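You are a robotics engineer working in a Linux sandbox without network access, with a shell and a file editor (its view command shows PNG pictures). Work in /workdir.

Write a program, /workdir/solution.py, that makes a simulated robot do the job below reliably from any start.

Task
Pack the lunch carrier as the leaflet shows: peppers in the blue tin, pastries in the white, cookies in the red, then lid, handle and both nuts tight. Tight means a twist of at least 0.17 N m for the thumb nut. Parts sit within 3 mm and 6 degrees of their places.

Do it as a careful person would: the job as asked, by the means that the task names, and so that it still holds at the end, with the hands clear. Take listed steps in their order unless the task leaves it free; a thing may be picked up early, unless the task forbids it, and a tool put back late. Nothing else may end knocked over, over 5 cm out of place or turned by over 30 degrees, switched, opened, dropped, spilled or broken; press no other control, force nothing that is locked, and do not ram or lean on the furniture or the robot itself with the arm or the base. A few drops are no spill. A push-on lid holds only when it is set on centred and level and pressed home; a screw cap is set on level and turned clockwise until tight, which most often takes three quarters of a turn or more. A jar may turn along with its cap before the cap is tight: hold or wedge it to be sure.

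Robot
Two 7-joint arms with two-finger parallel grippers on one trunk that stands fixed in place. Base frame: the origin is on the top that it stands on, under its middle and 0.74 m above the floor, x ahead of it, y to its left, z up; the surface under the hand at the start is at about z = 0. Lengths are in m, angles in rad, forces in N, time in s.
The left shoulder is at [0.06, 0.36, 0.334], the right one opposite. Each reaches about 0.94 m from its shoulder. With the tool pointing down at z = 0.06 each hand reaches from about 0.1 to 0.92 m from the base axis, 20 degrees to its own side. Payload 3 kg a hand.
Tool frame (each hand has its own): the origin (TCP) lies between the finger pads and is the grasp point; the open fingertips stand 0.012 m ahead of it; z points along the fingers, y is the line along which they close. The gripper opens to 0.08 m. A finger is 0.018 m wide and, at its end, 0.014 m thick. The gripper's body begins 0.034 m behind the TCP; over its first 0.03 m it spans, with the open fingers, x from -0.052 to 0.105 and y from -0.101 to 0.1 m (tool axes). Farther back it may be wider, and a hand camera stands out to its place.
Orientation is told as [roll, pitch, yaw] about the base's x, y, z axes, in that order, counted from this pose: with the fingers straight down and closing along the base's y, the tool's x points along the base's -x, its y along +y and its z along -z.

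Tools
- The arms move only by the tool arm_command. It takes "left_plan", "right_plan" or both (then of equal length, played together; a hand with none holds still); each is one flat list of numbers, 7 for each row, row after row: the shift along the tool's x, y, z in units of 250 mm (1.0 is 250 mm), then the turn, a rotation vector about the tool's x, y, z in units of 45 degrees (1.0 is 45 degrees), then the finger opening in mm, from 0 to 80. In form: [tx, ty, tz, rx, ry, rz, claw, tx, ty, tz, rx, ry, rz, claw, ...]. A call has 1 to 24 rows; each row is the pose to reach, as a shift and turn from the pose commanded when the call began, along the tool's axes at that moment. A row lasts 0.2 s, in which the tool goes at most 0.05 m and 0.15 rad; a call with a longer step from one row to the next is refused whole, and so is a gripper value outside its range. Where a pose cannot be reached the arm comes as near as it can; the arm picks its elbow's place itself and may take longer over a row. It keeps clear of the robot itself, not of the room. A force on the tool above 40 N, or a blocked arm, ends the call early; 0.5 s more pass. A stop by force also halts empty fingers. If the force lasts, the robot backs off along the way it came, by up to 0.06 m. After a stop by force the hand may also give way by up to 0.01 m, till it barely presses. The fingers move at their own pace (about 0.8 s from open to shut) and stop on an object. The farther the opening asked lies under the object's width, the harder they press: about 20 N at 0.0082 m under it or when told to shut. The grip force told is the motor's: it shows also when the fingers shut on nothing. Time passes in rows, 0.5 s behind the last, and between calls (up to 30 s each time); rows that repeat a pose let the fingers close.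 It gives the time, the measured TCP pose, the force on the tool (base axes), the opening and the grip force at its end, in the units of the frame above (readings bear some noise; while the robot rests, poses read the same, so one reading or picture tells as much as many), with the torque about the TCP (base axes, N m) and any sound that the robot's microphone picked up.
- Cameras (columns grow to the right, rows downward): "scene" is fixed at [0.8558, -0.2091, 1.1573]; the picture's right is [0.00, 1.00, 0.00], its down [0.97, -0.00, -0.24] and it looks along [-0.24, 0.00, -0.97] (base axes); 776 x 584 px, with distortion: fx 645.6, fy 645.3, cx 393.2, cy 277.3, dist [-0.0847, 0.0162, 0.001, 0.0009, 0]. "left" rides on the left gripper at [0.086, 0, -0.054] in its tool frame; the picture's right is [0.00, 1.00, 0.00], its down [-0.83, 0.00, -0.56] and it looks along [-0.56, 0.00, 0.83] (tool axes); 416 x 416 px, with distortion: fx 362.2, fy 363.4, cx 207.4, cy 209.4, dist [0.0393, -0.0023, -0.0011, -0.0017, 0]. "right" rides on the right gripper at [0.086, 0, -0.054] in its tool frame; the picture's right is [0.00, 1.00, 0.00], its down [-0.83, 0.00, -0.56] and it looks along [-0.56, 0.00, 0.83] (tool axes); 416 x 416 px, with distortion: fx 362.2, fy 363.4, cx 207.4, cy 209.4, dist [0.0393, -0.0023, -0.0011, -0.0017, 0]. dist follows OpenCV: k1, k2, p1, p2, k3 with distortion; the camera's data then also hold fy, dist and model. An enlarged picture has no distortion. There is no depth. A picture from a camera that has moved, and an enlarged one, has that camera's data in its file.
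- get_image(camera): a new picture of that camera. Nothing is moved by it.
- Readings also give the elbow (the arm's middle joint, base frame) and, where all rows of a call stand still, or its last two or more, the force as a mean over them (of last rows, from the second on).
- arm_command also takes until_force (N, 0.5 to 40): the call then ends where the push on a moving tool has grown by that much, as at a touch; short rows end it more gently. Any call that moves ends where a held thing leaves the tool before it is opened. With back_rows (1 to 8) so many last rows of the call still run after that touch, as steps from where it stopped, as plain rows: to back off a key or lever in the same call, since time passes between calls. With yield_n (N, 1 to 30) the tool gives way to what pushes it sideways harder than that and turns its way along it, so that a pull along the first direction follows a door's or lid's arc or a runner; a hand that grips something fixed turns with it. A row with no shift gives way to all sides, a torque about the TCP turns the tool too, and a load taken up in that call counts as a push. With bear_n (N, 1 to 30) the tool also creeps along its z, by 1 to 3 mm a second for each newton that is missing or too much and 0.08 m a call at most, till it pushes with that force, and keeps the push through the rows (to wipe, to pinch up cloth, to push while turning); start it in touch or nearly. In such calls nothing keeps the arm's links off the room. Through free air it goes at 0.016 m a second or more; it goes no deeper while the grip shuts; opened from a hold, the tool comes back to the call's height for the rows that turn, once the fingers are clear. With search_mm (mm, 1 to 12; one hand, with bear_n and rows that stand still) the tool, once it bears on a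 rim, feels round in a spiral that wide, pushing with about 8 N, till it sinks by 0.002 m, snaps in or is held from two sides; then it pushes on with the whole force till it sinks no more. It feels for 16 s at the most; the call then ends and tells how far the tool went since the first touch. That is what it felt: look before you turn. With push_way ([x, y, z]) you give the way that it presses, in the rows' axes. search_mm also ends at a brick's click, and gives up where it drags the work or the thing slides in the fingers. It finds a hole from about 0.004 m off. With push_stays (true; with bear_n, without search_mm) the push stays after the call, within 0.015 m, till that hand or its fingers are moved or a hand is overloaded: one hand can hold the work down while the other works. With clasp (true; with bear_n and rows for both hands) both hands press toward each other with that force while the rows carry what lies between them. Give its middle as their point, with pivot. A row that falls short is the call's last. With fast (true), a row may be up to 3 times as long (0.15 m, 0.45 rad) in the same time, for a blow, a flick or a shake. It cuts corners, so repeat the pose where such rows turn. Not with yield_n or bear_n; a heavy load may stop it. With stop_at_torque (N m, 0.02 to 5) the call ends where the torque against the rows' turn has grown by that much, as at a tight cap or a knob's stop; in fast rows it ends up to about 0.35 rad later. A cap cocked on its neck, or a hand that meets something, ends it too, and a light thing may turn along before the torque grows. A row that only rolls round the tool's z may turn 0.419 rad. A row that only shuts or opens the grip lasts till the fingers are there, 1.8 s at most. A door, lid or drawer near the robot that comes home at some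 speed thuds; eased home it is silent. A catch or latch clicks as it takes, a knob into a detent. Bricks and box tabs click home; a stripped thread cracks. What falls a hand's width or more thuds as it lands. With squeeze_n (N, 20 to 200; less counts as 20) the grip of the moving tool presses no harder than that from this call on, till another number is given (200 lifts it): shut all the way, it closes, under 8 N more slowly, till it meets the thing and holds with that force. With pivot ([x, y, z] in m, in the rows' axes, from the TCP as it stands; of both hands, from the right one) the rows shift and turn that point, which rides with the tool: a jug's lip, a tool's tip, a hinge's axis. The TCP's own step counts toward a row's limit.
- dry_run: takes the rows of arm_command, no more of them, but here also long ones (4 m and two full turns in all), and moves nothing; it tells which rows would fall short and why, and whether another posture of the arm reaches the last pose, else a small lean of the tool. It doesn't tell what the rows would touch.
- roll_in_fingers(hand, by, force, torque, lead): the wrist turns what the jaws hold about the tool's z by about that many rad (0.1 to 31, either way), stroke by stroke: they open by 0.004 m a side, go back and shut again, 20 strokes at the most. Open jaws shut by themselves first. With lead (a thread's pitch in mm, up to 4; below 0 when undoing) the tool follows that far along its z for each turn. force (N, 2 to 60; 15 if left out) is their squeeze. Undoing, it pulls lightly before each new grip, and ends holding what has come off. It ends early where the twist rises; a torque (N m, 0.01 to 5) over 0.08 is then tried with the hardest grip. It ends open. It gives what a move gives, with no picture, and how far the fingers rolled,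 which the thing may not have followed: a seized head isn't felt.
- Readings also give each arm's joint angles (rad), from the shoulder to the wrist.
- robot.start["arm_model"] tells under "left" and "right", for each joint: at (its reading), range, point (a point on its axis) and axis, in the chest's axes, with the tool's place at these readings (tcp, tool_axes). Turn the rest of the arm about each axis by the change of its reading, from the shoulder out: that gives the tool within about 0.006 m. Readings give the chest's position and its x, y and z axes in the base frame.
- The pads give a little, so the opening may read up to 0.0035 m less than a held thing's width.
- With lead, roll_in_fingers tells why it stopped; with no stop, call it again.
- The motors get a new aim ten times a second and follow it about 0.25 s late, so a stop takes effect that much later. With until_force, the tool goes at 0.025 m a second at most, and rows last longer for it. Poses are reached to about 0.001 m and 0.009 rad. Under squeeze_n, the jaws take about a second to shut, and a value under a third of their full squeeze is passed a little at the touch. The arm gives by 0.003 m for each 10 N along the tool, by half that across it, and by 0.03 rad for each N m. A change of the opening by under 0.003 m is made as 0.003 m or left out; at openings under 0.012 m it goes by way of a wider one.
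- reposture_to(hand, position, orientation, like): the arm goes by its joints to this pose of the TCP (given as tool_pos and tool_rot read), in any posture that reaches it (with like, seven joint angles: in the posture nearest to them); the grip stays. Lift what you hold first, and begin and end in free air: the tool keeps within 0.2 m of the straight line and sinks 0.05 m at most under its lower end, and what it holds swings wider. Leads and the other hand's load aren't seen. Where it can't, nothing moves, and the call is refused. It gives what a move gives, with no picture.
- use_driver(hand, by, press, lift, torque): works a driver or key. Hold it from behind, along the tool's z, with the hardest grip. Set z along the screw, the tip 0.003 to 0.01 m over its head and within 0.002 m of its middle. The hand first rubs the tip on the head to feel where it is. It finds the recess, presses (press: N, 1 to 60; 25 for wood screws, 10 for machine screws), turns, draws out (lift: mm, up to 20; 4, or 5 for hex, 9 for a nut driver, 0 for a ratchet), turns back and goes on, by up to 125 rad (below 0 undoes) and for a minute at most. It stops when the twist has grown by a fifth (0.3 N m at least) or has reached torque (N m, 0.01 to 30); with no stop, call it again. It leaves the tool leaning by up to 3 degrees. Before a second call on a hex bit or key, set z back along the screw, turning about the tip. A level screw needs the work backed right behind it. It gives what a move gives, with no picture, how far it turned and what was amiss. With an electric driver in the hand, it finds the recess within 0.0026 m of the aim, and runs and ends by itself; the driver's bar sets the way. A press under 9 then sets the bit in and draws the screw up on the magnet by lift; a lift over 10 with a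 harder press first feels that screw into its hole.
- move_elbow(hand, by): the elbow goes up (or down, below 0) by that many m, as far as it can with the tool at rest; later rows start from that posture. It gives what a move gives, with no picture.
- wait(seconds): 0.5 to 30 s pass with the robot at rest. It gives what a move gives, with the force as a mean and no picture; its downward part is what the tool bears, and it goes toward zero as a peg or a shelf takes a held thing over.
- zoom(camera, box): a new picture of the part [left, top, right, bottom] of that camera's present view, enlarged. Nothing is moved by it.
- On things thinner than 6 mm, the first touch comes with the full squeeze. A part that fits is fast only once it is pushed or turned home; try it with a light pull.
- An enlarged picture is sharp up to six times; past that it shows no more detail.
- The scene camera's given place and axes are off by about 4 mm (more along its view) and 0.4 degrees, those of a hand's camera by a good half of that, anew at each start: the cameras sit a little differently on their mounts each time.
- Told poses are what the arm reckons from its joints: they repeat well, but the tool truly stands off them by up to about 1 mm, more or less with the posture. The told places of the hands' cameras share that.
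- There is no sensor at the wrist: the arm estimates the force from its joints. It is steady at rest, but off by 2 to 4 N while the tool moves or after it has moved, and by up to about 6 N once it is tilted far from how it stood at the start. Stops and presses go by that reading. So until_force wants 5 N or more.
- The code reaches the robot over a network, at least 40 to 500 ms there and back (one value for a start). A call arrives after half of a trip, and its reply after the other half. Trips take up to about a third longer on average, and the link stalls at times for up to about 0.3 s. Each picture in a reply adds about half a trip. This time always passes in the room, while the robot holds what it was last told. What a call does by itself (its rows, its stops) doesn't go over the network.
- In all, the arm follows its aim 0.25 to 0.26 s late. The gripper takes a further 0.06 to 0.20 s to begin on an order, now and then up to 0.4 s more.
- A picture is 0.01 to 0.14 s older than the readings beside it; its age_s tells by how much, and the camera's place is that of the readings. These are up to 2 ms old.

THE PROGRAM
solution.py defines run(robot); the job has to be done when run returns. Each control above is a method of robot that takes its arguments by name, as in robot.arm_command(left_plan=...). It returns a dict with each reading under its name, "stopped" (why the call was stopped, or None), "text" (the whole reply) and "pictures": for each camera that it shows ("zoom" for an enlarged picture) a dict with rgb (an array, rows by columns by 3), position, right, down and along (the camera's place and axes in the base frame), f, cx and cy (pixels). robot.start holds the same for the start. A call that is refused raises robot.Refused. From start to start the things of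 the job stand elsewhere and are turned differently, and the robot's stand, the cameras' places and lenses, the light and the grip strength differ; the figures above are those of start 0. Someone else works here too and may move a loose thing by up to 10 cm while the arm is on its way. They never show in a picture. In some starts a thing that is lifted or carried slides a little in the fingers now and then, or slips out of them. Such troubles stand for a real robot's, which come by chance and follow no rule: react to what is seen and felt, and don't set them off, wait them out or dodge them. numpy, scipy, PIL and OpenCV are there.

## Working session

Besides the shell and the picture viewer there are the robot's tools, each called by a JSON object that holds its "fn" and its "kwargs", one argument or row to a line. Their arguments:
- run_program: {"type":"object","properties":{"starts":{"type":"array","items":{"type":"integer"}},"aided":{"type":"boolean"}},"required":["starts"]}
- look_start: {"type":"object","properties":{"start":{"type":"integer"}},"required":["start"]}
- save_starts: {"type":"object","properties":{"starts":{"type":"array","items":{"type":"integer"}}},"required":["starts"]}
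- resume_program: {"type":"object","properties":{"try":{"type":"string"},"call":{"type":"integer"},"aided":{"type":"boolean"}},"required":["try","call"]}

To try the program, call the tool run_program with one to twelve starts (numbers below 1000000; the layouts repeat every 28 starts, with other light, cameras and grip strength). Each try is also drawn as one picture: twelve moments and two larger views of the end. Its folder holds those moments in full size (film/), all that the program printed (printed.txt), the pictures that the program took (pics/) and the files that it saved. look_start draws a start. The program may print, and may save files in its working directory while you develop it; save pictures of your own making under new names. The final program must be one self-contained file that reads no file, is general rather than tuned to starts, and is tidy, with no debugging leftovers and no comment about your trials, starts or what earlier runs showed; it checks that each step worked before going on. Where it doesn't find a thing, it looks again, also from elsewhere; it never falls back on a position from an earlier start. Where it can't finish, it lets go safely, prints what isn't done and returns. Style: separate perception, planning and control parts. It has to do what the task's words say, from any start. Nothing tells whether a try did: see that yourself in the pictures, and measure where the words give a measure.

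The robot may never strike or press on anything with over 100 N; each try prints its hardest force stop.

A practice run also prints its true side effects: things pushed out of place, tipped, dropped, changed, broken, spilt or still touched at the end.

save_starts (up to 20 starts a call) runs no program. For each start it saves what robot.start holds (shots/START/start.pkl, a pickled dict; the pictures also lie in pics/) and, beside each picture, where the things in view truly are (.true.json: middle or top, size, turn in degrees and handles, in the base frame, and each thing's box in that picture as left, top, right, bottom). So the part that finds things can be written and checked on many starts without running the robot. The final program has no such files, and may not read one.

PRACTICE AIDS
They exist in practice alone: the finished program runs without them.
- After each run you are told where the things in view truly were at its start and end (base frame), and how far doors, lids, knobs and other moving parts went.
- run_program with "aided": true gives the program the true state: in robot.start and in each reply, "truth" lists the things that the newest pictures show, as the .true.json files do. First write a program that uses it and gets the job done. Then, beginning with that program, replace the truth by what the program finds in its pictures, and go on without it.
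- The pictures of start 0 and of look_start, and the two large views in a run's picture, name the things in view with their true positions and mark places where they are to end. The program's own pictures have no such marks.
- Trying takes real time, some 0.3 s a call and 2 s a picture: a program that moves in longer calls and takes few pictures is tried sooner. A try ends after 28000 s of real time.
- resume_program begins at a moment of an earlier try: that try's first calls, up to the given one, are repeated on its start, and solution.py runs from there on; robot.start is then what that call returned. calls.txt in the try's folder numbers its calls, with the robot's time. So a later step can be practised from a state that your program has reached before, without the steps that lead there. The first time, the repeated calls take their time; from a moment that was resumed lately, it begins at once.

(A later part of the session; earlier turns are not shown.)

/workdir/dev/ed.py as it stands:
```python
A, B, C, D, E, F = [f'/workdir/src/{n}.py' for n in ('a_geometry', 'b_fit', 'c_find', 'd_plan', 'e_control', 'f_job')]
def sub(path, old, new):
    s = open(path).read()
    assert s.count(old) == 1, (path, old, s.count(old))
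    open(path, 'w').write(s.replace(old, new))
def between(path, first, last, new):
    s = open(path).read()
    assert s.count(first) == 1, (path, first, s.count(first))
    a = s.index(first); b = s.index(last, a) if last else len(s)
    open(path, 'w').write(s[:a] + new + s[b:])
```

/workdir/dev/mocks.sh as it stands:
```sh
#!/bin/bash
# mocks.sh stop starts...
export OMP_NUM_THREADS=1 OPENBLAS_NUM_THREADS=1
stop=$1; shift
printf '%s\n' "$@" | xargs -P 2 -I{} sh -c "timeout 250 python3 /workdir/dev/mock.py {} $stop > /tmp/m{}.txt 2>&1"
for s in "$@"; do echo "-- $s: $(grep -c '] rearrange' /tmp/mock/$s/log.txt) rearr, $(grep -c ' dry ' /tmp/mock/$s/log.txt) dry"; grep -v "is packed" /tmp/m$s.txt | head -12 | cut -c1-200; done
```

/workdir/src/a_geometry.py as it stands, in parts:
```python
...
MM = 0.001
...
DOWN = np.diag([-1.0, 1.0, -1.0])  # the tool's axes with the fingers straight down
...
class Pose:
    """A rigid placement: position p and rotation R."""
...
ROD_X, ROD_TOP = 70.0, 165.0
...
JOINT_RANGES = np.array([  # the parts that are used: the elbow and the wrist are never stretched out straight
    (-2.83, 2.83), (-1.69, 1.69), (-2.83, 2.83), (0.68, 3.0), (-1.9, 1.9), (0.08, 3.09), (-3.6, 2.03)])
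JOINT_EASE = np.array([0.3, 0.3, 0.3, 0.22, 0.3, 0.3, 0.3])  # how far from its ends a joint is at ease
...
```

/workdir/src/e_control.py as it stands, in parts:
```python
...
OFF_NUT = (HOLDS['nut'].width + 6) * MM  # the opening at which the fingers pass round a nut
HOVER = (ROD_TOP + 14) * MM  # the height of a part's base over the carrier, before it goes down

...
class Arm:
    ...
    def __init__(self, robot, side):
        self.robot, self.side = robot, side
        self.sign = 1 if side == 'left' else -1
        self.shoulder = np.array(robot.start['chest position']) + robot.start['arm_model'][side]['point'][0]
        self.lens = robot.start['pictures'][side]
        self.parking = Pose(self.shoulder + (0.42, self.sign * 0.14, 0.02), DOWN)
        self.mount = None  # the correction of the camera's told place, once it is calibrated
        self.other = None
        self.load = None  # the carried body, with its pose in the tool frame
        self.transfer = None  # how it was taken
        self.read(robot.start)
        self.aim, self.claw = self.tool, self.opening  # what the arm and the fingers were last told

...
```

```bash
cd /workdir && python3 - <<'EOF'
import sys; sys.path.insert(0,'/workdir/dev')
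from ed import *
sub(A, "    (-2.83, 2.83), (-1.69, 1.69),", "    (-2.83, 1.35), (-1.69, 1.69),")
sub(E, "self.parking = Pose(self.shoulder + (0.42, self.sign * 0.14, 0.02), DOWN)", "self.parking = Pose(PARKING[side], DOWN)")
sub(E, "HOVER = (ROD_TOP + 14) * MM", "PARKING = {'left': (0.48, 0.5, 0.36), 'right': (0.43, -0.65, 0.36)}  # beside the work, in free air\nHOVER = (ROD_TOP + 14) * MM")
EOF
dev/mocks.sh 99 11 13 6 16 14 22; for s in 11 13 6 16 14 22; do echo "== $s"; awk '/===== 9/,/===== 10/' /tmp/mock/$s/log.txt | grep -E "choose ->|inspect|arm \{'(left|right)_plan': [0-9]+\}" | cut -c1-170 | head -6; done
```

```text
-- 11: 1 rearr, 4 dry
[501 648] end
start 11 cpu 42 {'elbow': 15.0, 'hinge': 0.997, 'link': 0.023, 'hand': 1.0, 'repost': 0.0}
-- 13: 4 rearr, 0 dry
While packing a nut: there is no room for the hand at the nut.
While packing a nut: there is no room for the hand at the nut.
While packing a nut: there is no room for the hand at the nut.
While packing a nut: there is no room for the hand at the nut.
Not done: packing a nut, running the second nut down, tightening the first nut, tightening the second nut.
[388 457] end
start 13 cpu 53 {'elbow': 7.0, 'hinge': 0.398, 'link': 0.039, 'hand': 1.0, 'repost': 0.0}
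-- 6: 0 rearr, 0 dry
[457 586] end
start 6 cpu 33 {'elbow': 10.0, 'hinge': 0.528, 'link': 0.051, 'hand': 1.0, 'repost': 0.0}
-- 16: 1 rearr, 0 dry
[485 634] end
start 16 cpu 43 {'elbow': 15.0, 'hinge': 0.538, 'link': 0.025, 'hand': 1.0, 'repost': 0.0}
-- 14: 2 rearr, 0 dry
[493 635] end
start 14 cpu 56 {'elbow': 15.0, 'hinge': 0.618, 'link': 0.039, 'hand': 1.0, 'repost': 0.0}
-- 22: 1 rearr, 0 dry
[503 657] end
start 22 cpu 57 {'elbow': 14.0, 'hinge': 0.962, 'link': 0.039, 'hand': 1.0, 'repost': 1.0}
== 11
[ 191  255.8] inspect red tin
[ 192  259.3]     arm {'right_plan': 15} r [ 369.73 -389.51  236.45] h120.0 F[0. 0. 0.] Tz0.0 w52.7/0  
[ 195  263.4]     arm {'right_plan': 12} r [ 412.32 -272.5   236.45] h-160.0 F[0. 0. 0.] Tz0.0 w52.7/0  
[ 196  263.4] inspect -> red tin p=[ 323.11 -305.27    1.28] yaw=82.7 tilt=4.1 q=0.00 cpu 0.4
[ 198  263.4] choose -> right pick [ 376.1  -312.79   36.95] h83 lean 18 release [ 530.71 -166.79  124.2 ] h89 lean 16 gripcost 5.333333333333333 cpu 0.4
[ 199  267.1]     arm {'right_plan': 16} r [ 376.1  -312.79  106.95] h83.9 F[0. 0. 0.] Tz0.0 w21.0/0  
== 13
[ 172  226.1] inspect red tin
[ 173  228.2]     arm {'left_plan': 8} l [445.38  67.25 363.7 ] h-70.0 F[0. 0. 0.] Tz0.0 w52.7/0  
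[ 174  230.3]     arm {'right_plan': 8} r [ 412.15 -392.11  239.98] h180.0 F[0. 0. 0.] Tz0.0 w21.0/0  
[ 176  233.2]     arm {'right_plan': 12} r [ 332.11 -487.5   239.98] h100.0 F[0. 0. 0.] Tz0.0 w21.0/0  
[ 177  233.2] inspect -> red tin p=[ 318.75 -392.74    4.98] yaw=155.0 tilt=7.8 q=0.00 cpu 0.5
[ 179  233.2] choose -> right pick [ 337.86 -341.36   39.45] h155 lean 23 release [ 516.62 -127.13  125.07] h-160 lean 30 gripcost 10.0 cpu 0.4
== 6
[ 177  232.9] choose -> right pick [ 347.57 -327.52   32.88] h95 lean 30 release [ 594.81 -186.36  125.08] h84 lean 30 gripcost 10.0 cpu 0.5
[ 178  236.0]     arm {'right_plan': 13} r [ 347.57 -327.52  102.88] h94.9 F[0. 0. 0.] Tz0.0 w21.0/0  
[ 182  241.7]     arm {'right_plan': 2} r [ 347.57 -327.52   57.87] h94.9 F[0. 0. 0.] Tz0.0 w4.0/20  
[ 184  244.0]     arm {'right_plan': 9} r [ 594.81 -186.36  211.88] h83.7 F[0. 0. 0.] Tz0.0 w4.0/20  
[ 186  246.3]     arm {'left_plan': 9} l [670.76  47.33 363.7 ] h-120.0 F[0. 0. 0.] Tz0.0 w52.7/0  
[ 192  254.0]     arm {'right_plan': 1} r [ 594.81 -186.36  121.08] h83.7 F[0. 0. 0.] Tz0.0 w21.0/0  
== 16
[ 194  265.5] inspect red tin
[ 195  268.4]     arm {'right_plan': 12} r [ 341.41 -471.46  239.8 ] h110.0 F[0. 0. 0.] Tz0.0 w52.7/0  
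[ 199  273.7]     arm {'right_plan': 12} r [ 403.67 -363.63  239.8 ] h-170.0 F[0. 0. 0.] Tz0.0 w52.7/0  
[ 200  273.7] inspect -> red tin p=[ 311.25 -380.66    4.74] yaw=100.5 tilt=6.6 q=0.00 cpu 0.6
[ 202  273.7] choose -> right pick [ 362.01 -370.22   43.58] h102 lean 29 release [ 518.03 -169.63  125.08] h97 lean 30 gripcost 10.0 cpu 0.5
[ 203  277.0]     arm {'right_plan': 14} r [ 362.01 -370.22  113.58] h104.0 F[0. 0. 0.] Tz0.0 w21.0/0  
== 14
[ 212  282.4] choose -> right pick [ 305.86 -269.07   32.88] h-27 lean 30 release [ 449.68 -175.18  125.07] h78 lean 30 gripcost 10.0 cpu 0.6
[ 213  284.1]     arm {'right_plan': 6} r [ 305.86 -269.07  102.88] h-27.4 F[0. 0. 0.] Tz0.0 w21.0/0  
[ 217  289.8]     arm {'right_plan': 2} r [ 305.86 -269.07   57.88] h-27.4 F[0. 0. 0.] Tz0.0 w4.0/20  
[ 219  293.5]     arm {'right_plan': 16} r [ 449.68 -175.18  211.87] h78.4 F[0. 0. 0.] Tz0.0 w4.0/20  
[ 221  295.8]     arm {'left_plan': 9} l [673.28  14.95 363.7 ] h-130.0 F[0. 0. 0.] Tz0.0 w52.7/0  
[ 227  303.5]     arm {'right_plan': 1} r [ 449.68 -175.18  121.07] h78.4 F[0. 0. 0.] Tz0.0 w21.0/0  
== 22
[ 173  230.2]     arm {'left_plan': 8} l [374.02  55.88 363.7 ] h-80.0 F[0. 0. 0.] Tz0.0 w52.7/0  
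[ 175  230.2] choose -> right pick [ 290.23 -436.48   32.88] h15 lean 30 release [ 434.58 -256.7   125.08] h16 lean 30 gripcost 10.0 cpu 0.7
[ 176  234.1]     arm {'right_plan': 17} r [ 290.23 -436.48  102.88] h14.5 F[0. 0. 0.] Tz0.0 w21.0/0  
[ 180  239.8]     arm {'right_plan': 2} r [ 290.23 -436.48   57.87] h14.5 F[0. 0. 0.] Tz0.0 w4.0/20  
[ 182  241.9]     arm {'right_plan': 8} r [ 434.58 -256.7   211.88] h15.5 F[0. 0. 0.] Tz0.0 w4.0/20  
[ 184  244.2]     arm {'left_plan': 9} l [620.99 -34.01 363.7 ] h-140.0 F[0. 0. 0.] Tz0.0 w52.7/0  
```

```bash
cd /workdir; wc -l src/*.py; ls runs | tail -30
```

```text
  416 src/a_geometry.py
  216 src/b_fit.py
  321 src/c_find.py
  390 src/d_plan.py
  456 src/e_control.py
  205 src/f_job.py
 2004 total
018_start20
018_start26
019_start10
020_start26
021_start10
022_start0
022_start10
022_start13
022_start22
023_start22
024_start11
024_start12
024_start14
024_start15
024_start16
024_start2
024_start3
024_start4
024_start5
024_start6
024_start7
024_start9
025_start11
025_start13
025_start14
025_start22
026_start11
026_start20
026_start22
026_start26
```

```bash
cd /workdir; cat src/f_job.py
```

```text
# ======================================================================================================
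# The job
# ======================================================================================================

ATTEMPTS = 4
ALLOWED_SHIFT, ALLOWED_TURN = 3 * MM, 6 * DEG
MOST_STROKES = 10


class Packer(Crew):
    """The steps of the leaflet."""

    def fetch(self, place):
        """Take up a part for a place, standing it up first if it has fallen over. Returns the arm that holds it."""
        inspected = set()
        for _ in range(8):
            spare = [body for body in self.table.loose if body.kind == place.kind]
            if not spare:
                raise Mishap(f'no {place.kind} is to be seen')
            lodged = [body for body in spare if self.table.lodges(body)]
            body = min(lodged or spare, key=lambda body: body.pose.tilt + np.linalg.norm(body.centre - self.table.frame.centre))
            if body.pose.tilt > 3 * DEG and body not in inspected and not lodged:
                self.inspect(body)
                inspected.add(body)
            grips = righting_grips(body) if body.fallen else usual_grips(body.kind)
            drop = FOOD_DROP if body.kind in FOODS and not body.fallen else 0.0
            way = self.choose(body, grips, place.poses(self.table), drop=drop)
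            if not way:
                self.rearrange(body)
            elif self.pick(body, way):
                return way.arm
        raise Mishap(f'no {place.kind} could be taken up')

    def rearrange(self, body):
        """Stand a part upright on a free spot; if the hand can't, at least move it there as it lies."""
        spots = free_spots(self.table, body, body.shape.radius + 5 * MM)[:6]
        upright = [Pose(spot, turn(Z, yaw)) for spot in spots for yaw in HEADINGS[::2]]
        way = self.choose(body, righting_grips(body) if body.fallen else cramped_grips(body), upright)
        if not way and body.fallen:
            lying = [at_rest(body.at(Pose(pose.p, pose.R @ body.pose.R)), self.table.mats).pose for pose in upright]
            way = self.choose(body, cramped_grips(body), handiest(self.arms, body, lying, self.table.bodies(but=body)))
        if not way:
            raise Mishap(f'there is no room for the hand at the {body.kind}')
        if self.pick(body, way):
            self.set_down(way.arm, way.target)

    def target(self, arm, place):
        return place.nearest(self.table, arm.transfer.target)

    def over(self, arm, place, height):
        """The tool pose that holds the load over its place, with its base at a height."""
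        target = self.target(arm, place)
        return arm.bringing(target.raised(height - target.p[2]))

    def fill(self, place):
        """Put a piece of food into the topmost tin."""
        arm, tin = self.fetch(place), self.table.top
        self.travel({arm: self.over(arm, place, HOVER), arm.other: self.posts(arm.other)[0]})
        side_view = self.watch(arm.other, (tin.centre + arm.tool.p) / 2, 0.12, 1)
        self.gauge(arm, [arm.look(), *side_view], tin)
        goal = release_pose(arm, self.target(arm, place), self.table.carrier)
        if arm.feel(goal.raised(HOVER - goal.p[2]), goal):
            raise Mishap(f'the {place.kind} met something on its way into the {tin.kind}')
        arm.let_go(arm.transfer.grip.slack)
        arm.clear_off()
        self.confirm(place, self.look_in(arm, place.poses(self.table)[0].p, tin))

    def line_up(self, arm, place):
        """Hold the load over its place, and measure how it stands to the part that it must meet."""
        self.travel({arm: self.over(arm, place, HOVER), arm.other: self.posts(arm.other)[0]})
        if place.kind == 'nut':
            views = [arm.look(), *self.watch(arm.other, arm.carried.pose.p - Z * 20 * MM, 50 * MM, 2)]
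        else:
            views = self.watch(arm.other, self.table.frame.pose.p + Z * 0.155, 0.105, 2)
        self.gauge(arm, views, place.base(self.table))

    def stack(self, place):
        """Slip a tin, the handle or a nut over the rods, or set the lid on its tin."""
        arm = self.fetch(place)
        seat = place.height(self.table)
        inside = max(place.entry(self.table) - 10 * MM, seat + 2 * MM)
        for _ in range(ATTEMPTS):
            self.line_up(arm, place)
            blocked = arm.feel(self.over(arm, place, HOVER - 4 * MM), self.over(arm, place, inside),
                               force=PUSH if place.kind == 'nut' else TOUCH)
            if not blocked and self.check_load(arm) < 4 * DEG:
                break
            arm.clear_off()
        else:
            raise Mishap(f'the {place.kind} does not go on')
        arm.feel(arm.aim.raised(seat - 4 * MM - arm.carried.pose.p[2]), force=PUSH)
        if arm.carried.pose.p[2] > seat + 4 * MM:
            raise Mishap(f'the {place.kind} sticks on its way down')
        arm.let_go(arm.transfer.grip.wide)
        arm.clear_off()
        self.confirm(place, self.watch(arm.other, place.poses(self.table)[0].p + Z * 0.01, 0.11, 2))

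    def reach_nut(self, nut):
        """Bring open fingers down round a nut on its rod. Returns the arm, and its pose in the middle of a stroke."""
        seats = [Pose((*nut.pose.p[:2], SEATS['nut'] * MM), turn(Z, self.table.frame.pose.yaw + yaw)) for yaw in (0, np.pi)]
        way = self.choose(nut, usual_grips('nut'), seats, swings=(-STROKE / 2, STROKE / 2))
        if not way:
            raise Mishap('there is no room for the hand at a nut')
        arm = way.arm
        arm.claw = way.grip.wide
        self.travel({arm: way.release.raised(40 * MM), arm.other: self.posts(arm.other)[0]})
        views = [arm.look(), *self.watch(arm.other, nut.centre, 50 * MM, 1)]
        fit_well([nut], views, [belief((2.5, 2.5, 3), 0.01)], 4 * MM, self.table.carrier)
        if nut.quality < PRESENT:
            raise Mishap('a nut is not where it was seen')
        middle = way.release.shifted((nut.pose.p - views[0].slip - way.target.p) * (1, 1, 0))
        if arm.feel(middle.raised(25 * MM), middle):
            raise Mishap('the fingers met something on their way down to a nut')
        return arm, middle

    def tighten(self, arm, middle):
        """Turn a nut that is near the handle until the fingers slip on it and it bears the twist that is asked for."""
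        for _ in range(MOST_STROKES):
            if arm.stroke(middle) and arm.twist(middle) > TIGHT:
                return
        raise Mishap('a nut does not get tight')

    def screw(self, number, tight):
        """Run a nut down its thread until it nearly touches the handle, and tighten it if asked to."""
        nut = [body for body in self.table.carrier if body.kind == 'nut'][number]
        arm, middle = self.reach_nut(nut)
        while nut.pose.p[2] > (SEATS['nut'] + 0.8) * MM:
            arm.stroke(middle)
            nut.pose = nut.pose.raised(-STROKE / (2 * np.pi) * PITCH * MM)
        if tight:
            self.tighten(arm, middle)
        arm.let_go(OFF_NUT)
        arm.clear_off()

    def confirm(self, place, views):
        """Check in some pictures that a part sits in its place, and note it as packed."""
        base = place.base(self.table)
        part, seen = Body(place.kind, place.poses(self.table)[0]), base.at(base.pose)
        scenery = [body for body in self.table.carrier if body is not base]
        fit_well([part, seen], views, [LOOSE, STANDING], 3.5 * MM, scenery)
        if seen.quality < PRESENT:
            raise Mishap('the carrier is not where it was seen')
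        self.table.follow(base, seen.pose)
        shift, angle = place.error(self.table, part)
        if part.quality * paint_match(part, views, scenery) < PRESENT or shift > ALLOWED_SHIFT or angle > ALLOWED_TURN:
            raise Mishap(f'the {place.kind} does not sit in its place')
        self.table.carrier.append(part.at(part.pose.levelled(place.height(self.table))))

    def take_stock(self):
        """Free the hands after a mishap, and find everything anew."""
        self.free_hands()
        self.survey()

    def pack(self, place, again):
        """Fill a place. On a further attempt, first see whether its part has come to rest in it, or near it."""
        self.table.loose = [body for body in self.table.loose if not self.table.lodges(body)]
        if again and sum(body.kind == place.kind for body in self.table.loose + self.table.carrier) < PARTS[place.kind]:
            spot = place.poses(self.table)[0]
            views = self.look_round(spot.p + Z * 0.02, 0.3)
            try:
                return self.confirm(place, views)
            except Mishap:
                self.table.loose += filter(None, [find_lodged(views, place.kind, spot, self.table.carrier)])
        (self.fill if place.kind in FOODS else self.stack)(place)

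    def steps(self):
        """The whole job as named steps. Each is told whether it is being tried again.

        The handle rocks on the lid's knob, so both nuts are run down before either is tightened.
        """
        steps = [(f'packing a {place.kind}', partial(self.pack, place)) for place in leaflet_order()]
        return steps + [('running the second nut down', lambda again: self.screw(1, tight=False)),
                        ('tightening the first nut', lambda again: self.screw(0, tight=True)),
                        ('tightening the second nut', lambda again: self.screw(1, tight=True))]

    def persist(self, name, step):
        """Do a step, trying again after mishaps. Returns whether it worked."""
        for attempt in range(ATTEMPTS):
            try:
                if attempt or not self.table.carrier:
                    self.take_stock()
                step(attempt > 0)
                return True
            except (Mishap, self.robot.Refused) as trouble:
                print(f'While {name}: {trouble}.')
        return False

    def retire(self):
        """Let go of everything and take both hands away from the table."""
        try:
            self.free_hands()
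            self.travel({arm: arm.parking for arm in self.arms})
        except (Mishap, self.robot.Refused) as trouble:
            print(f'While taking the hands away: {trouble}.')


def run(robot):
    packer = Packer(robot)
    steps = packer.steps()
    while steps and packer.persist(*steps[0]):
        steps.pop(0)
    packer.retire()
    print('Not done: ' + ', '.join(name for name, _ in steps) + '.' if steps else 'The carrier is packed.')
```

```bash
cd /workdir; cat src/e_control.py
```

```text
# ======================================================================================================
# Control: routes to arm commands
# ======================================================================================================

ROWS_PER_CALL = 24
TOUCH, PUSH = 6.0, 12.0  # newtons
TIGHT = 0.17  # newton metres
TWIST_STEP = 5 * DEG
NUT_FLATS = 22.7 * MM  # the width of a nut across its flats
OFF_NUT = (HOLDS['nut'].width + 6) * MM  # the opening at which the fingers pass round a nut
PARKING = {'left': (0.48, 0.5, 0.36), 'right': (0.43, -0.65, 0.36)}  # beside the work, in free air
HOVER = (ROD_TOP + 14) * MM  # the height of a part's base over the carrier, before it goes down


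class Mishap(Exception):
    """A step did not go as planned."""


class Arm:
    """One arm: its latest readings, its camera and what it carries."""

    def __init__(self, robot, side):
        self.robot, self.side = robot, side
        self.sign = 1 if side == 'left' else -1
        self.shoulder = np.array(robot.start['chest position']) + robot.start['arm_model'][side]['point'][0]
        self.lens = robot.start['pictures'][side]
        self.parking = Pose(PARKING[side], DOWN)
        self.mount = None  # the correction of the camera's told place, once it is calibrated
        self.other = None
        self.load = None  # the carried body, with its pose in the tool frame
        self.transfer = None  # how it was taken
        self.read(robot.start)
        self.aim, self.claw = self.tool, self.opening  # what the arm and the fingers were last told

    def read(self, reply):
        angles = Rotation.from_euler('xyz', reply[f'{self.side}_tool_rot'])
        self.tool = Pose(reply[f'{self.side}_tool_pos'], angles.as_matrix() @ DOWN)
        self.opening = reply[f'{self.side}_gripper_width']
        self.squeeze = reply[f'{self.side}_gripper_force']
        self.torque = np.array(reply[f'{self.side}_ft_torque'])
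        self.joints = np.array(reply[f'{self.side}_joint angles'])

    @property
    def carried(self):
        return self.load and self.load.at(self.tool @ self.load.pose)

    @property
    def pinching(self):
        """Whether the fingers have stopped on something."""
        return self.squeeze > 1.5 and self.opening > self.claw + 0.5 * MM

    @property
    def firmness(self):
        """How firmly the load's pose in the fingers is known."""
        return belief((2.5, 0.6, 2.5), (1.5, 2 if self.load.kind in FOODS else 4, 2), self.tool.R)

    def pause(self, seconds):
        self.read(self.robot.wait(seconds=seconds))

    def hold(self, body):
        self.load = body.at(self.tool.inverse() @ body.pose)

    def bringing(self, target):
        """The tool pose that brings the load to a pose. A round load keeps the spin at which it was taken."""
        return target @ self.load.pose.inverse()

    def posture(self, tool):
        return Posture(self.shoulder, self.sign, tool)

    def hull(self, tool):
        """Points all over the hand and its load, and under the arm's links."""
        points = [tool(hand_skin(max(self.opening, self.claw))), self.posture(tool).skin]
        return np.vstack(points + ([tool(self.load.skin)] if self.load else []))

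    def swing(self, goal):
        """By how much the heading must change on the way to the goal, keeping within the wrist's range."""
        sideways = wrap(bearing(goal.p - self.shoulder) - bearing(self.aim.p - self.shoulder))
        rough = self.sign * (self.posture(goal).joints[6] - self.joints[6]) + sideways
        return rough + wrap(heading_of(goal) - heading_of(self.aim) - rough)

    def is_at(self, goal, distance=6 * MM, angle=2 * DEG):
        return all(np.less(self.tool.gap(goal), (distance, angle)))

    def plan(self, route):
        """A route's poses as rows, counted from the last aim. A number in a route sets the fingers."""
        rows, back, pose, claw, spin = [], self.aim.inverse(), self.aim, self.claw, np.zeros(3)
        for item in route:
            pose, claw = (item, claw) if isinstance(item, Pose) else (pose, item)
            step = back @ pose
            short = turn_vector(step.R)
            spin = min(short, short - 2 * np.pi * unit(short), key=lambda option: np.linalg.norm(option - spin))
            rows.append([*step.p / 0.25, *spin / (45 * DEG), float(np.clip(claw / MM, 0, 80))])
        return rows

    def reaches(self, goal):
        """Whether the arm can get over a pose and then down to it."""
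        lead = Pose((*goal.p[:2], max(goal.p[2] + 0.05, 0.21)), goal.R)
        route = sweep(self.tool, lead, self.swing(lead), 10)[1:] + [goal]
        reply = self.robot.dry_run(**{f'{self.side}_plan': np.ravel(self.plan(route)).tolist()})
        return 'fall short' not in reply['text']

    @property
    def wound(self):
        """Whether the upper arm has turned half round, as it may when it passes the vertical."""
        return abs(self.joints[2]) > np.pi / 2

    def raise_elbow(self):
        """The elbow drifts to the side as the hand moves. Bring it back up, where the plans expect it."""
        for _ in range(3):
            if abs(np.sin(self.joints[1]) * np.sin(self.joints[2])) > 0.28 and not self.wound:
                self.read(self.robot.move_elbow(hand=self.side, by=0.3))

    def run(self, route, **options):
        """Play a route. Returns why it was stopped, if it was."""
        return play({self: route}, **options)

    def go(self, *goals, pace=1.0, **options):
        """Go straight through some poses. Returns why the move was stopped, if it was."""
        for _ in range(3):
            stopped = self.run(straight(self.aim, *goals, pace=pace), **options)
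            if not slipped(stopped):
                return stopped
            goals = goals[-1:]
        raise Mishap('the grip does not hold')

    def rise(self, height, pace=1.0):
        if self.go(self.aim.raised(height), pace=pace):
            raise Mishap('the hand is held down')

    def clear_off(self):
        """Go straight up until the load is higher than the rods, or the empty hand higher than the whole carrier."""
        missing = (HOVER if self.load else HOVER + 25 * MM) - self.hull(self.tool)[:, 2].min()
        if missing > 2 * MM:
            self.rise(missing)

    def feel(self, *goals, force=TOUCH):
        """Go straight through some poses, slowly. Returns whether a touch of that force ended the move."""
        return bool(self.go(*goals, pace=0.5, until_force=force))

    def grip(self, kind):
        """Close on a part. Food is held by the opening alone, which is asked for again where the fingers overshoot."""
        claw = HOLDS[kind].claw * MM
        for _ in range(3):
            self.run([claw], squeeze_n=20 if kind in FOODS else 200)
            if self.opening > claw - 1.5 * MM:
                break

    def let_go(self, opening):
        self.run([opening])
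        self.load = self.transfer = None

    def roll(self, start, angle):
        """Rows that only turn the tool about its own axis; clockwise, seen from above, for a positive angle."""
        count = int(abs(angle) / ROW_ROLL) + 1
        return [start.spun(angle * (k + 1) / count) for k in range(count)]

    def regrip(self, middle):
        """Let go of a nut, turn back to where a stroke begins, and take hold of it again."""
        rows = self.roll(self.aim, turn_vector(self.aim.R.T @ middle.spun(-STROKE / 2).R)[2])
        self.run([OFF_NUT, *rows, rows[-1], 0.0], squeeze_n=200)
        if not self.pinching:
            raise Mishap('the nut is not between the fingers')

    def stroke(self, middle):
        """Take a new hold of a nut and turn it clockwise. Returns whether it was felt to slip between the pads."""
        self.regrip(middle)
        before = self.opening
        if self.run(self.roll(self.aim, STROKE)):
            raise Mishap('the turn of a nut was stopped')
        return abs(self.opening - before) > 0.3 * MM

    def twist(self, middle):
        """Turn a nut in small steps until it begins to force the fingers off its flats.

        Returns the torque that it bears then, read against open fingers.
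        """
        self.regrip(middle)
        narrowest = self.opening
        for _ in range(int(STROKE / TWIST_STEP)):
            self.run([self.aim.spun(TWIST_STEP)])
            narrowest = min(narrowest, self.opening)
            if narrowest + 0.2 * MM < self.opening and narrowest < NUT_FLATS + 0.5 * MM:
                break
        held = self.torque[2]
        self.let_go(OFF_NUT)
        return held - self.torque[2]

    def blinds(self):
        return [(solid, pose, 2 * MM) for solid, pose in hand_pieces(self.tool, self.opening)]

    def look(self, centre=None, radius=None):
        """A picture from the hand's camera; enlarged round a ball, if one is given."""
        if centre is None:
            picture = self.robot.get_image(camera=self.side)['pictures'][self.side]
        else:
            seen = (self.tool @ CAMERA @ (self.mount or Pose())).inverse()(centre)
            depth, edge = max(seen[2], 0.03), min(self.lens['rgb'].shape[:2])
            half = np.clip(self.lens['f'] * radius / depth * np.linalg.norm(seen) / depth, edge / 12, edge / 2)
            middle = np.clip(seen[:2] / depth * self.lens['f'] + (self.lens['cx'], self.lens['cy']), half, edge - half)
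            box = np.r_[middle - half, middle + half].round().astype(int).tolist()
            picture = self.robot.zoom(camera=self.side, box=box)['pictures']['zoom']
        return View(picture, self.mount, self.blinds()[:2 * len(FINGER)] + self.other.blinds())


def slipped(stopped):
    """Whether a call ended because the grip went slack. A light grip does that without losing its load, too."""
    return 'left the tool' in (stopped or '')


def play(routes, **options):
    """Play one call's worth of the routes of one or both arms together. Returns why it was stopped, if it was."""
    plans = {arm: arm.plan(route[:ROWS_PER_CALL]) for arm, route in routes.items()}
    count = max(map(len, plans.values()))
    flat = {f'{arm.side}_plan': np.ravel(rows + rows[-1:] * (count - len(rows))).tolist() for arm, rows in plans.items()}
    reply = next(iter(plans)).robot.arm_command(**flat, **options)
    for arm, rows in plans.items():
        arm.read(reply)
        arm.other.read(reply)
        last = np.array(rows[-1])
        arm.aim, arm.claw = arm.aim @ Pose(last[:3] * 0.25, turn(last[3:6], 45 * DEG)), last[6] * MM
        on_course = not reply['stopped'] and arm.is_at(arm.aim, 2 * MM, DEG)
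        arm.aim = arm.aim.toward(arm.tool, 0.35 if on_course else 1)  # the joints move in steps, so readings scatter
    return reply['stopped']


# ======================================================================================================
# Control: what the two arms do together, guided by their cameras
# ======================================================================================================

TOURS = (  # what the left and the right camera look at: x, y, the distance, and the slant in degrees
    [((0.48, 0.15, 0.56, 15), (0.46, -0.42, 0.60, 22)), ((0.52, 0.25, 0.45, 0), (0.48, -0.28, 0.52, 0)),
     ((0.52, 0.03, 0.45, 0), (0.50, -0.52, 0.52, 0))],
    [((0.62, 0.00, 0.45, 15), (0.58, -0.60, 0.50, 15)), ((0.60, 0.40, 0.45, 15), (0.55, -0.20, 0.45, 15)),
     ((0.42, 0.35, 0.50, 0), (0.34, -0.30, 0.50, 0))],
)


class Crew:
    """Both arms, and what they know of the table."""

    def __init__(self, robot):
        self.robot = robot
        self.left, self.right = self.arms = Arm(robot, 'left'), Arm(robot, 'right')
        self.left.other, self.right.other = self.right, self.left
        self.table = Table()

    def advance(self, goals):
        """Take one or both hands through free air toward their goals, as far as one call goes."""
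        terrain = Terrain(self.table.bodies(), 15 * MM)
        stopped = play({arm: transit(arm.aim, goal, arm.swing(goal), terrain, arm.hull) for arm, goal in goals.items()})
        if stopped and not slipped(stopped):
            raise Mishap(f'a move was stopped: {stopped}')
        for arm in goals:
            if stopped and arm.load:
                self.check_load(arm)
            arm.raise_elbow()

    def unwind(self, arm):
        """Turn an upper arm back, in the free air of its parking place."""
        for _ in range(3):
            if not arm.is_at(arm.parking, 50 * MM, 20 * DEG):
                self.advance({arm: arm.parking})
        arm.read(self.robot.reposture_to(hand=arm.side, position=arm.parking.p.tolist(), orientation=[0, 0, 0],
                                         like=arm.posture(arm.parking).joints.tolist()))
        arm.aim = arm.tool

    def travel(self, goals):
        """Take one or both hands to their goals."""
        for _ in range(6):
            for arm in goals:
                if arm.wound:
                    self.unwind(arm)
            remaining = {arm: goal for arm, goal in goals.items() if not arm.is_at(goal, 3 * MM, DEG)}
            if not remaining:
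                return
            self.advance(remaining)
        if not all(arm.is_at(goal, 15 * MM, 4 * DEG) for arm, goal in goals.items()):
            raise Mishap('a hand did not get to its goal')

    def posts(self, arm):
        """Two poses from which a hand can watch the other one work on the carrier, the nearer one first."""
        return viewpoints([arm], self.table.bodies(), self.table.frame.pose.p + Z * ROD_TOP * MM, 0.42, 60,
                          -arm.sign * np.array([90, 100, 110]), (-30, 30))[1]

    def make_way(self, arm, points):
        """Take the other hand out of the way of this one, which is going to work at some points."""
        def clear(pose):
            return all(arm.sign * (point - pose.p)[1] > 0.08 and np.linalg.norm((point - pose.p)[:2]) > 0.24 for point in points)

        if not clear(arm.other.tool):
            self.travel({arm.other: next(filter(clear, self.posts(arm.other)), arm.other.parking)})

    def watch(self, arm, centre, radius, count):
        """Pictures from one or both of an arm's watch posts."""
        views = []
        for post in self.posts(arm)[:count]:
            if not arm.is_at(post, 20 * MM, 4 * DEG):
                self.travel({arm: post})
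            views.append(arm.look(centre, radius))
        return views

    def survey(self):
        """Look the table over, from a second set of places too if need be, and find everything anew."""
        shots = []
        for tour in TOURS:
            for stop in tour:
                self.travel({arm: eye_pose(np.array([x, y, 0]), distance, 0, slant * DEG)
                             for arm, (x, y, distance, slant) in zip(self.arms, stop)})
                shots += [(arm, arm.look()) for arm in self.arms]
            views = [view for _, view in shots]
            furnished = self.table.locate_fixtures(views)
            if self.table.locate_carrier(views):
                for arm, view in shots:
                    view.mount = arm.mount or self.calibrate(arm)
                if self.table.locate_parts(views) and furnished:
                    return
        if not self.table.carrier:
            raise Mishap('the frame is not to be seen')

    def calibrate(self, arm):
        """Find how a camera sits on its mount, by looking at the frame from three sides."""
        frame, views = self.table.frame, []
        self.make_way(arm, [frame.centre + 0.2 * side * Y for side in SIDES])
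        ahead = bearing(frame.centre - arm.shoulder) / DEG
        for pose in viewpoints([arm], self.table.bodies(), frame.centre, 0.27, 34, ahead + np.arange(-40, 41, 20), (80, 0, -80))[1]:
            self.travel({arm: pose})
            views.append(arm.look(frame.centre, 0.115))
        fit_well([frame], views, [RESTING], 6 * MM, calibrate=True)
        if frame.quality < PRESENT:
            raise Mishap('the frame is not where it was seen')
        arm.mount = views[0].mount
        return arm.mount

    def look_round(self, centre, distance):
        """Two pictures of a spot from above, taken from two sides."""
        arms = sorted(self.arms, key=lambda arm: np.linalg.norm(centre - arm.shoulder))
        arm, poses = viewpoints(arms, self.table.bodies(), centre, distance, 35, range(0, 360, 10), (-40, 40))
        self.make_way(arm, [pose.p for pose in poses])
        views = []
        for pose in poses:
            self.travel({arm: pose})
            views.append(arm.look())
        return views

    def look_in(self, arm, place, tin):
        """Two pictures of a place in a tin: from where the hand is, and from about a quarter turn further round."""
        views = [arm.look(tin.centre, 0.085)]
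        distance, headings = (HOVER + 0.1 - place[2]) / np.cos(22 * DEG), heading_of(arm.tool) / DEG + np.array([-75, 75])
        self.travel({arm: viewpoints([arm], self.table.bodies(), place, distance, 22, headings)[1][0]})
        return views + [arm.look(tin.centre, 0.085)]

    def inspect(self, body):
        """Look at a part on the table, or round where it lay, and note how it lies now."""
        others = [other for other in self.table.bodies(but=body) if other not in self.table.mats]
        found = find(self.look_round(body.centre, 0.24 + body.shape.radius), {body.kind: 1}, self.table.mats, others)
        if not found:
            raise Mishap(f'the {body.kind} is not where it was seen')
        body.pose = found[0].pose

    def choose(self, body, grips, targets, **options):
        """The best way to bring a body to one of the targets that an arm can really go, if there is any."""
        favourite = self.right if body.kind in (*TIN_HEIGHT, 'lid') else self.left
        verdicts = {}

        def within_reach(way, pose):
            key = (way.arm, *pose.p.round(4), *pose.R.round(3).ravel())
            if key not in verdicts and len(verdicts) < 40:
                self.make_way(way.arm, [way.pick.p, way.target.p])
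                verdicts[key] = way.arm.reaches(pose)
            return verdicts.get(key)

        ways = transfers((favourite, favourite.other), body, grips, targets, self.table.bodies(but=body), **options)
        return next((way for way in ways if within_reach(way, way.release) and within_reach(way, way.pick)), None)

    def pick(self, body, way):
        """Take a part up. Returns False, with its pose corrected, if it doesn't lie as was thought."""
        arm, grip = way.arm, way.grip
        lead = (70 if body.kind in TIN_HEIGHT else 45) * MM
        self.make_way(arm, [way.pick.p])
        arm.claw = grip.wide
        self.travel({arm: way.pick.raised(lead)})
        others = [other for other in self.table.bodies(but=body) if other not in self.table.fixtures]
        seen = refit(body.at(way.origin), [arm.look()], None if self.table.lodges(body) else self.table.mats, others)
        pick = seen.pose @ grip.pose
        if seen.quality < PRESENT:
            self.inspect(body)
            return False
        body.pose = seen.pose
        blocked = Terrain(self.table.bodies(but=body), MM).gap(pick(hand_skin(grip.wide))) < 0
        if blocked or any(np.greater(pick.gap(way.pick), (7 * MM, 10 * DEG))):
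            return False
        if arm.feel(pick.raised(lead - 15 * MM), pick):
            raise Mishap(f'the fingers met something on their way down to the {body.kind}')
        arm.grip(body.kind)
        self.table.loose.remove(body)
        arm.hold(seen.at(seen.pose.shifted(arm.tool.R[:, 1] * ((arm.tool.p - pick.p) @ arm.tool.R[:, 1]))))
        arm.transfer = Transfer(arm, grip, seen.pose, way.target)
        arm.rise(25 * MM, pace=0.4)
        self.check_load(arm)
        return True

    def holds(self, arm):
        """Whether the load is still in the fingers; how it sits there is noted. Food is held too lightly to be felt."""
        held, view = arm.carried, arm.look()
        fit_well([held], [view], [arm.firmness], 4 * MM)
        seen = held.quality * paint_match(held, [view]) > PRESENT
        if seen:
            arm.hold(held)
        if held.kind in FOODS:
            return seen
        if not arm.pinching:
            arm.pause(1.0)
        return arm.pinching

    def check_load(self, arm):
        """See that the load is still in the fingers. Returns by what angle it has turned in them."""
        before = arm.load
        if not self.holds(arm):
            raise Mishap(f'the {before.kind} is not in the fingers')
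        return before.pose.gap(arm.load.pose)[1]

    def set_down(self, arm, target):
        """Stand the load on the table."""
        self.make_way(arm, [target.p])
        self.travel({arm: arm.bringing(target).raised(25 * MM)})
        arm.feel(arm.bringing(target).raised(MM))
        self.table.loose.append(arm.load.at(target))
        arm.let_go(arm.transfer.grip.wide)
        arm.rise(40 * MM)

    def free_hands(self):
        """Put back what a hand holds, and take both hands up and away from what they were at."""
        for arm in self.arms:
            if arm.load and self.holds(arm):
                origin = arm.load.at(arm.transfer.origin)
                if self.table.lodges(origin):
                    spot = free_spots(self.table, origin, origin.shape.radius)[0]
                    origin = origin.at(Pose(spot, turn(Z, origin.pose.yaw)))
                arm.clear_off()
                self.set_down(arm, origin.pose)
            elif arm.load or arm.pinching:
                arm.let_go(arm.opening + 4 * MM)
            arm.clear_off()

    def gauge(self, arm, views, base):
        """Measure the load and a part of the carrier in the same pictures, so that the cameras' errors cancel."""
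        held, seen = arm.carried, base.at(base.pose)
        scenery = [body for body in self.table.carrier if body is not base]
        fit_well([held, seen], views, [arm.firmness, STANDING], 3.5 * MM, scenery)
        if seen.quality < PRESENT:
            raise Mishap('the carrier is not where it was seen')
        if held.quality < PRESENT:
            raise Mishap(f'the {held.kind} is not in the fingers')
        arm.hold(held)
        self.table.follow(base, seen.pose)
```

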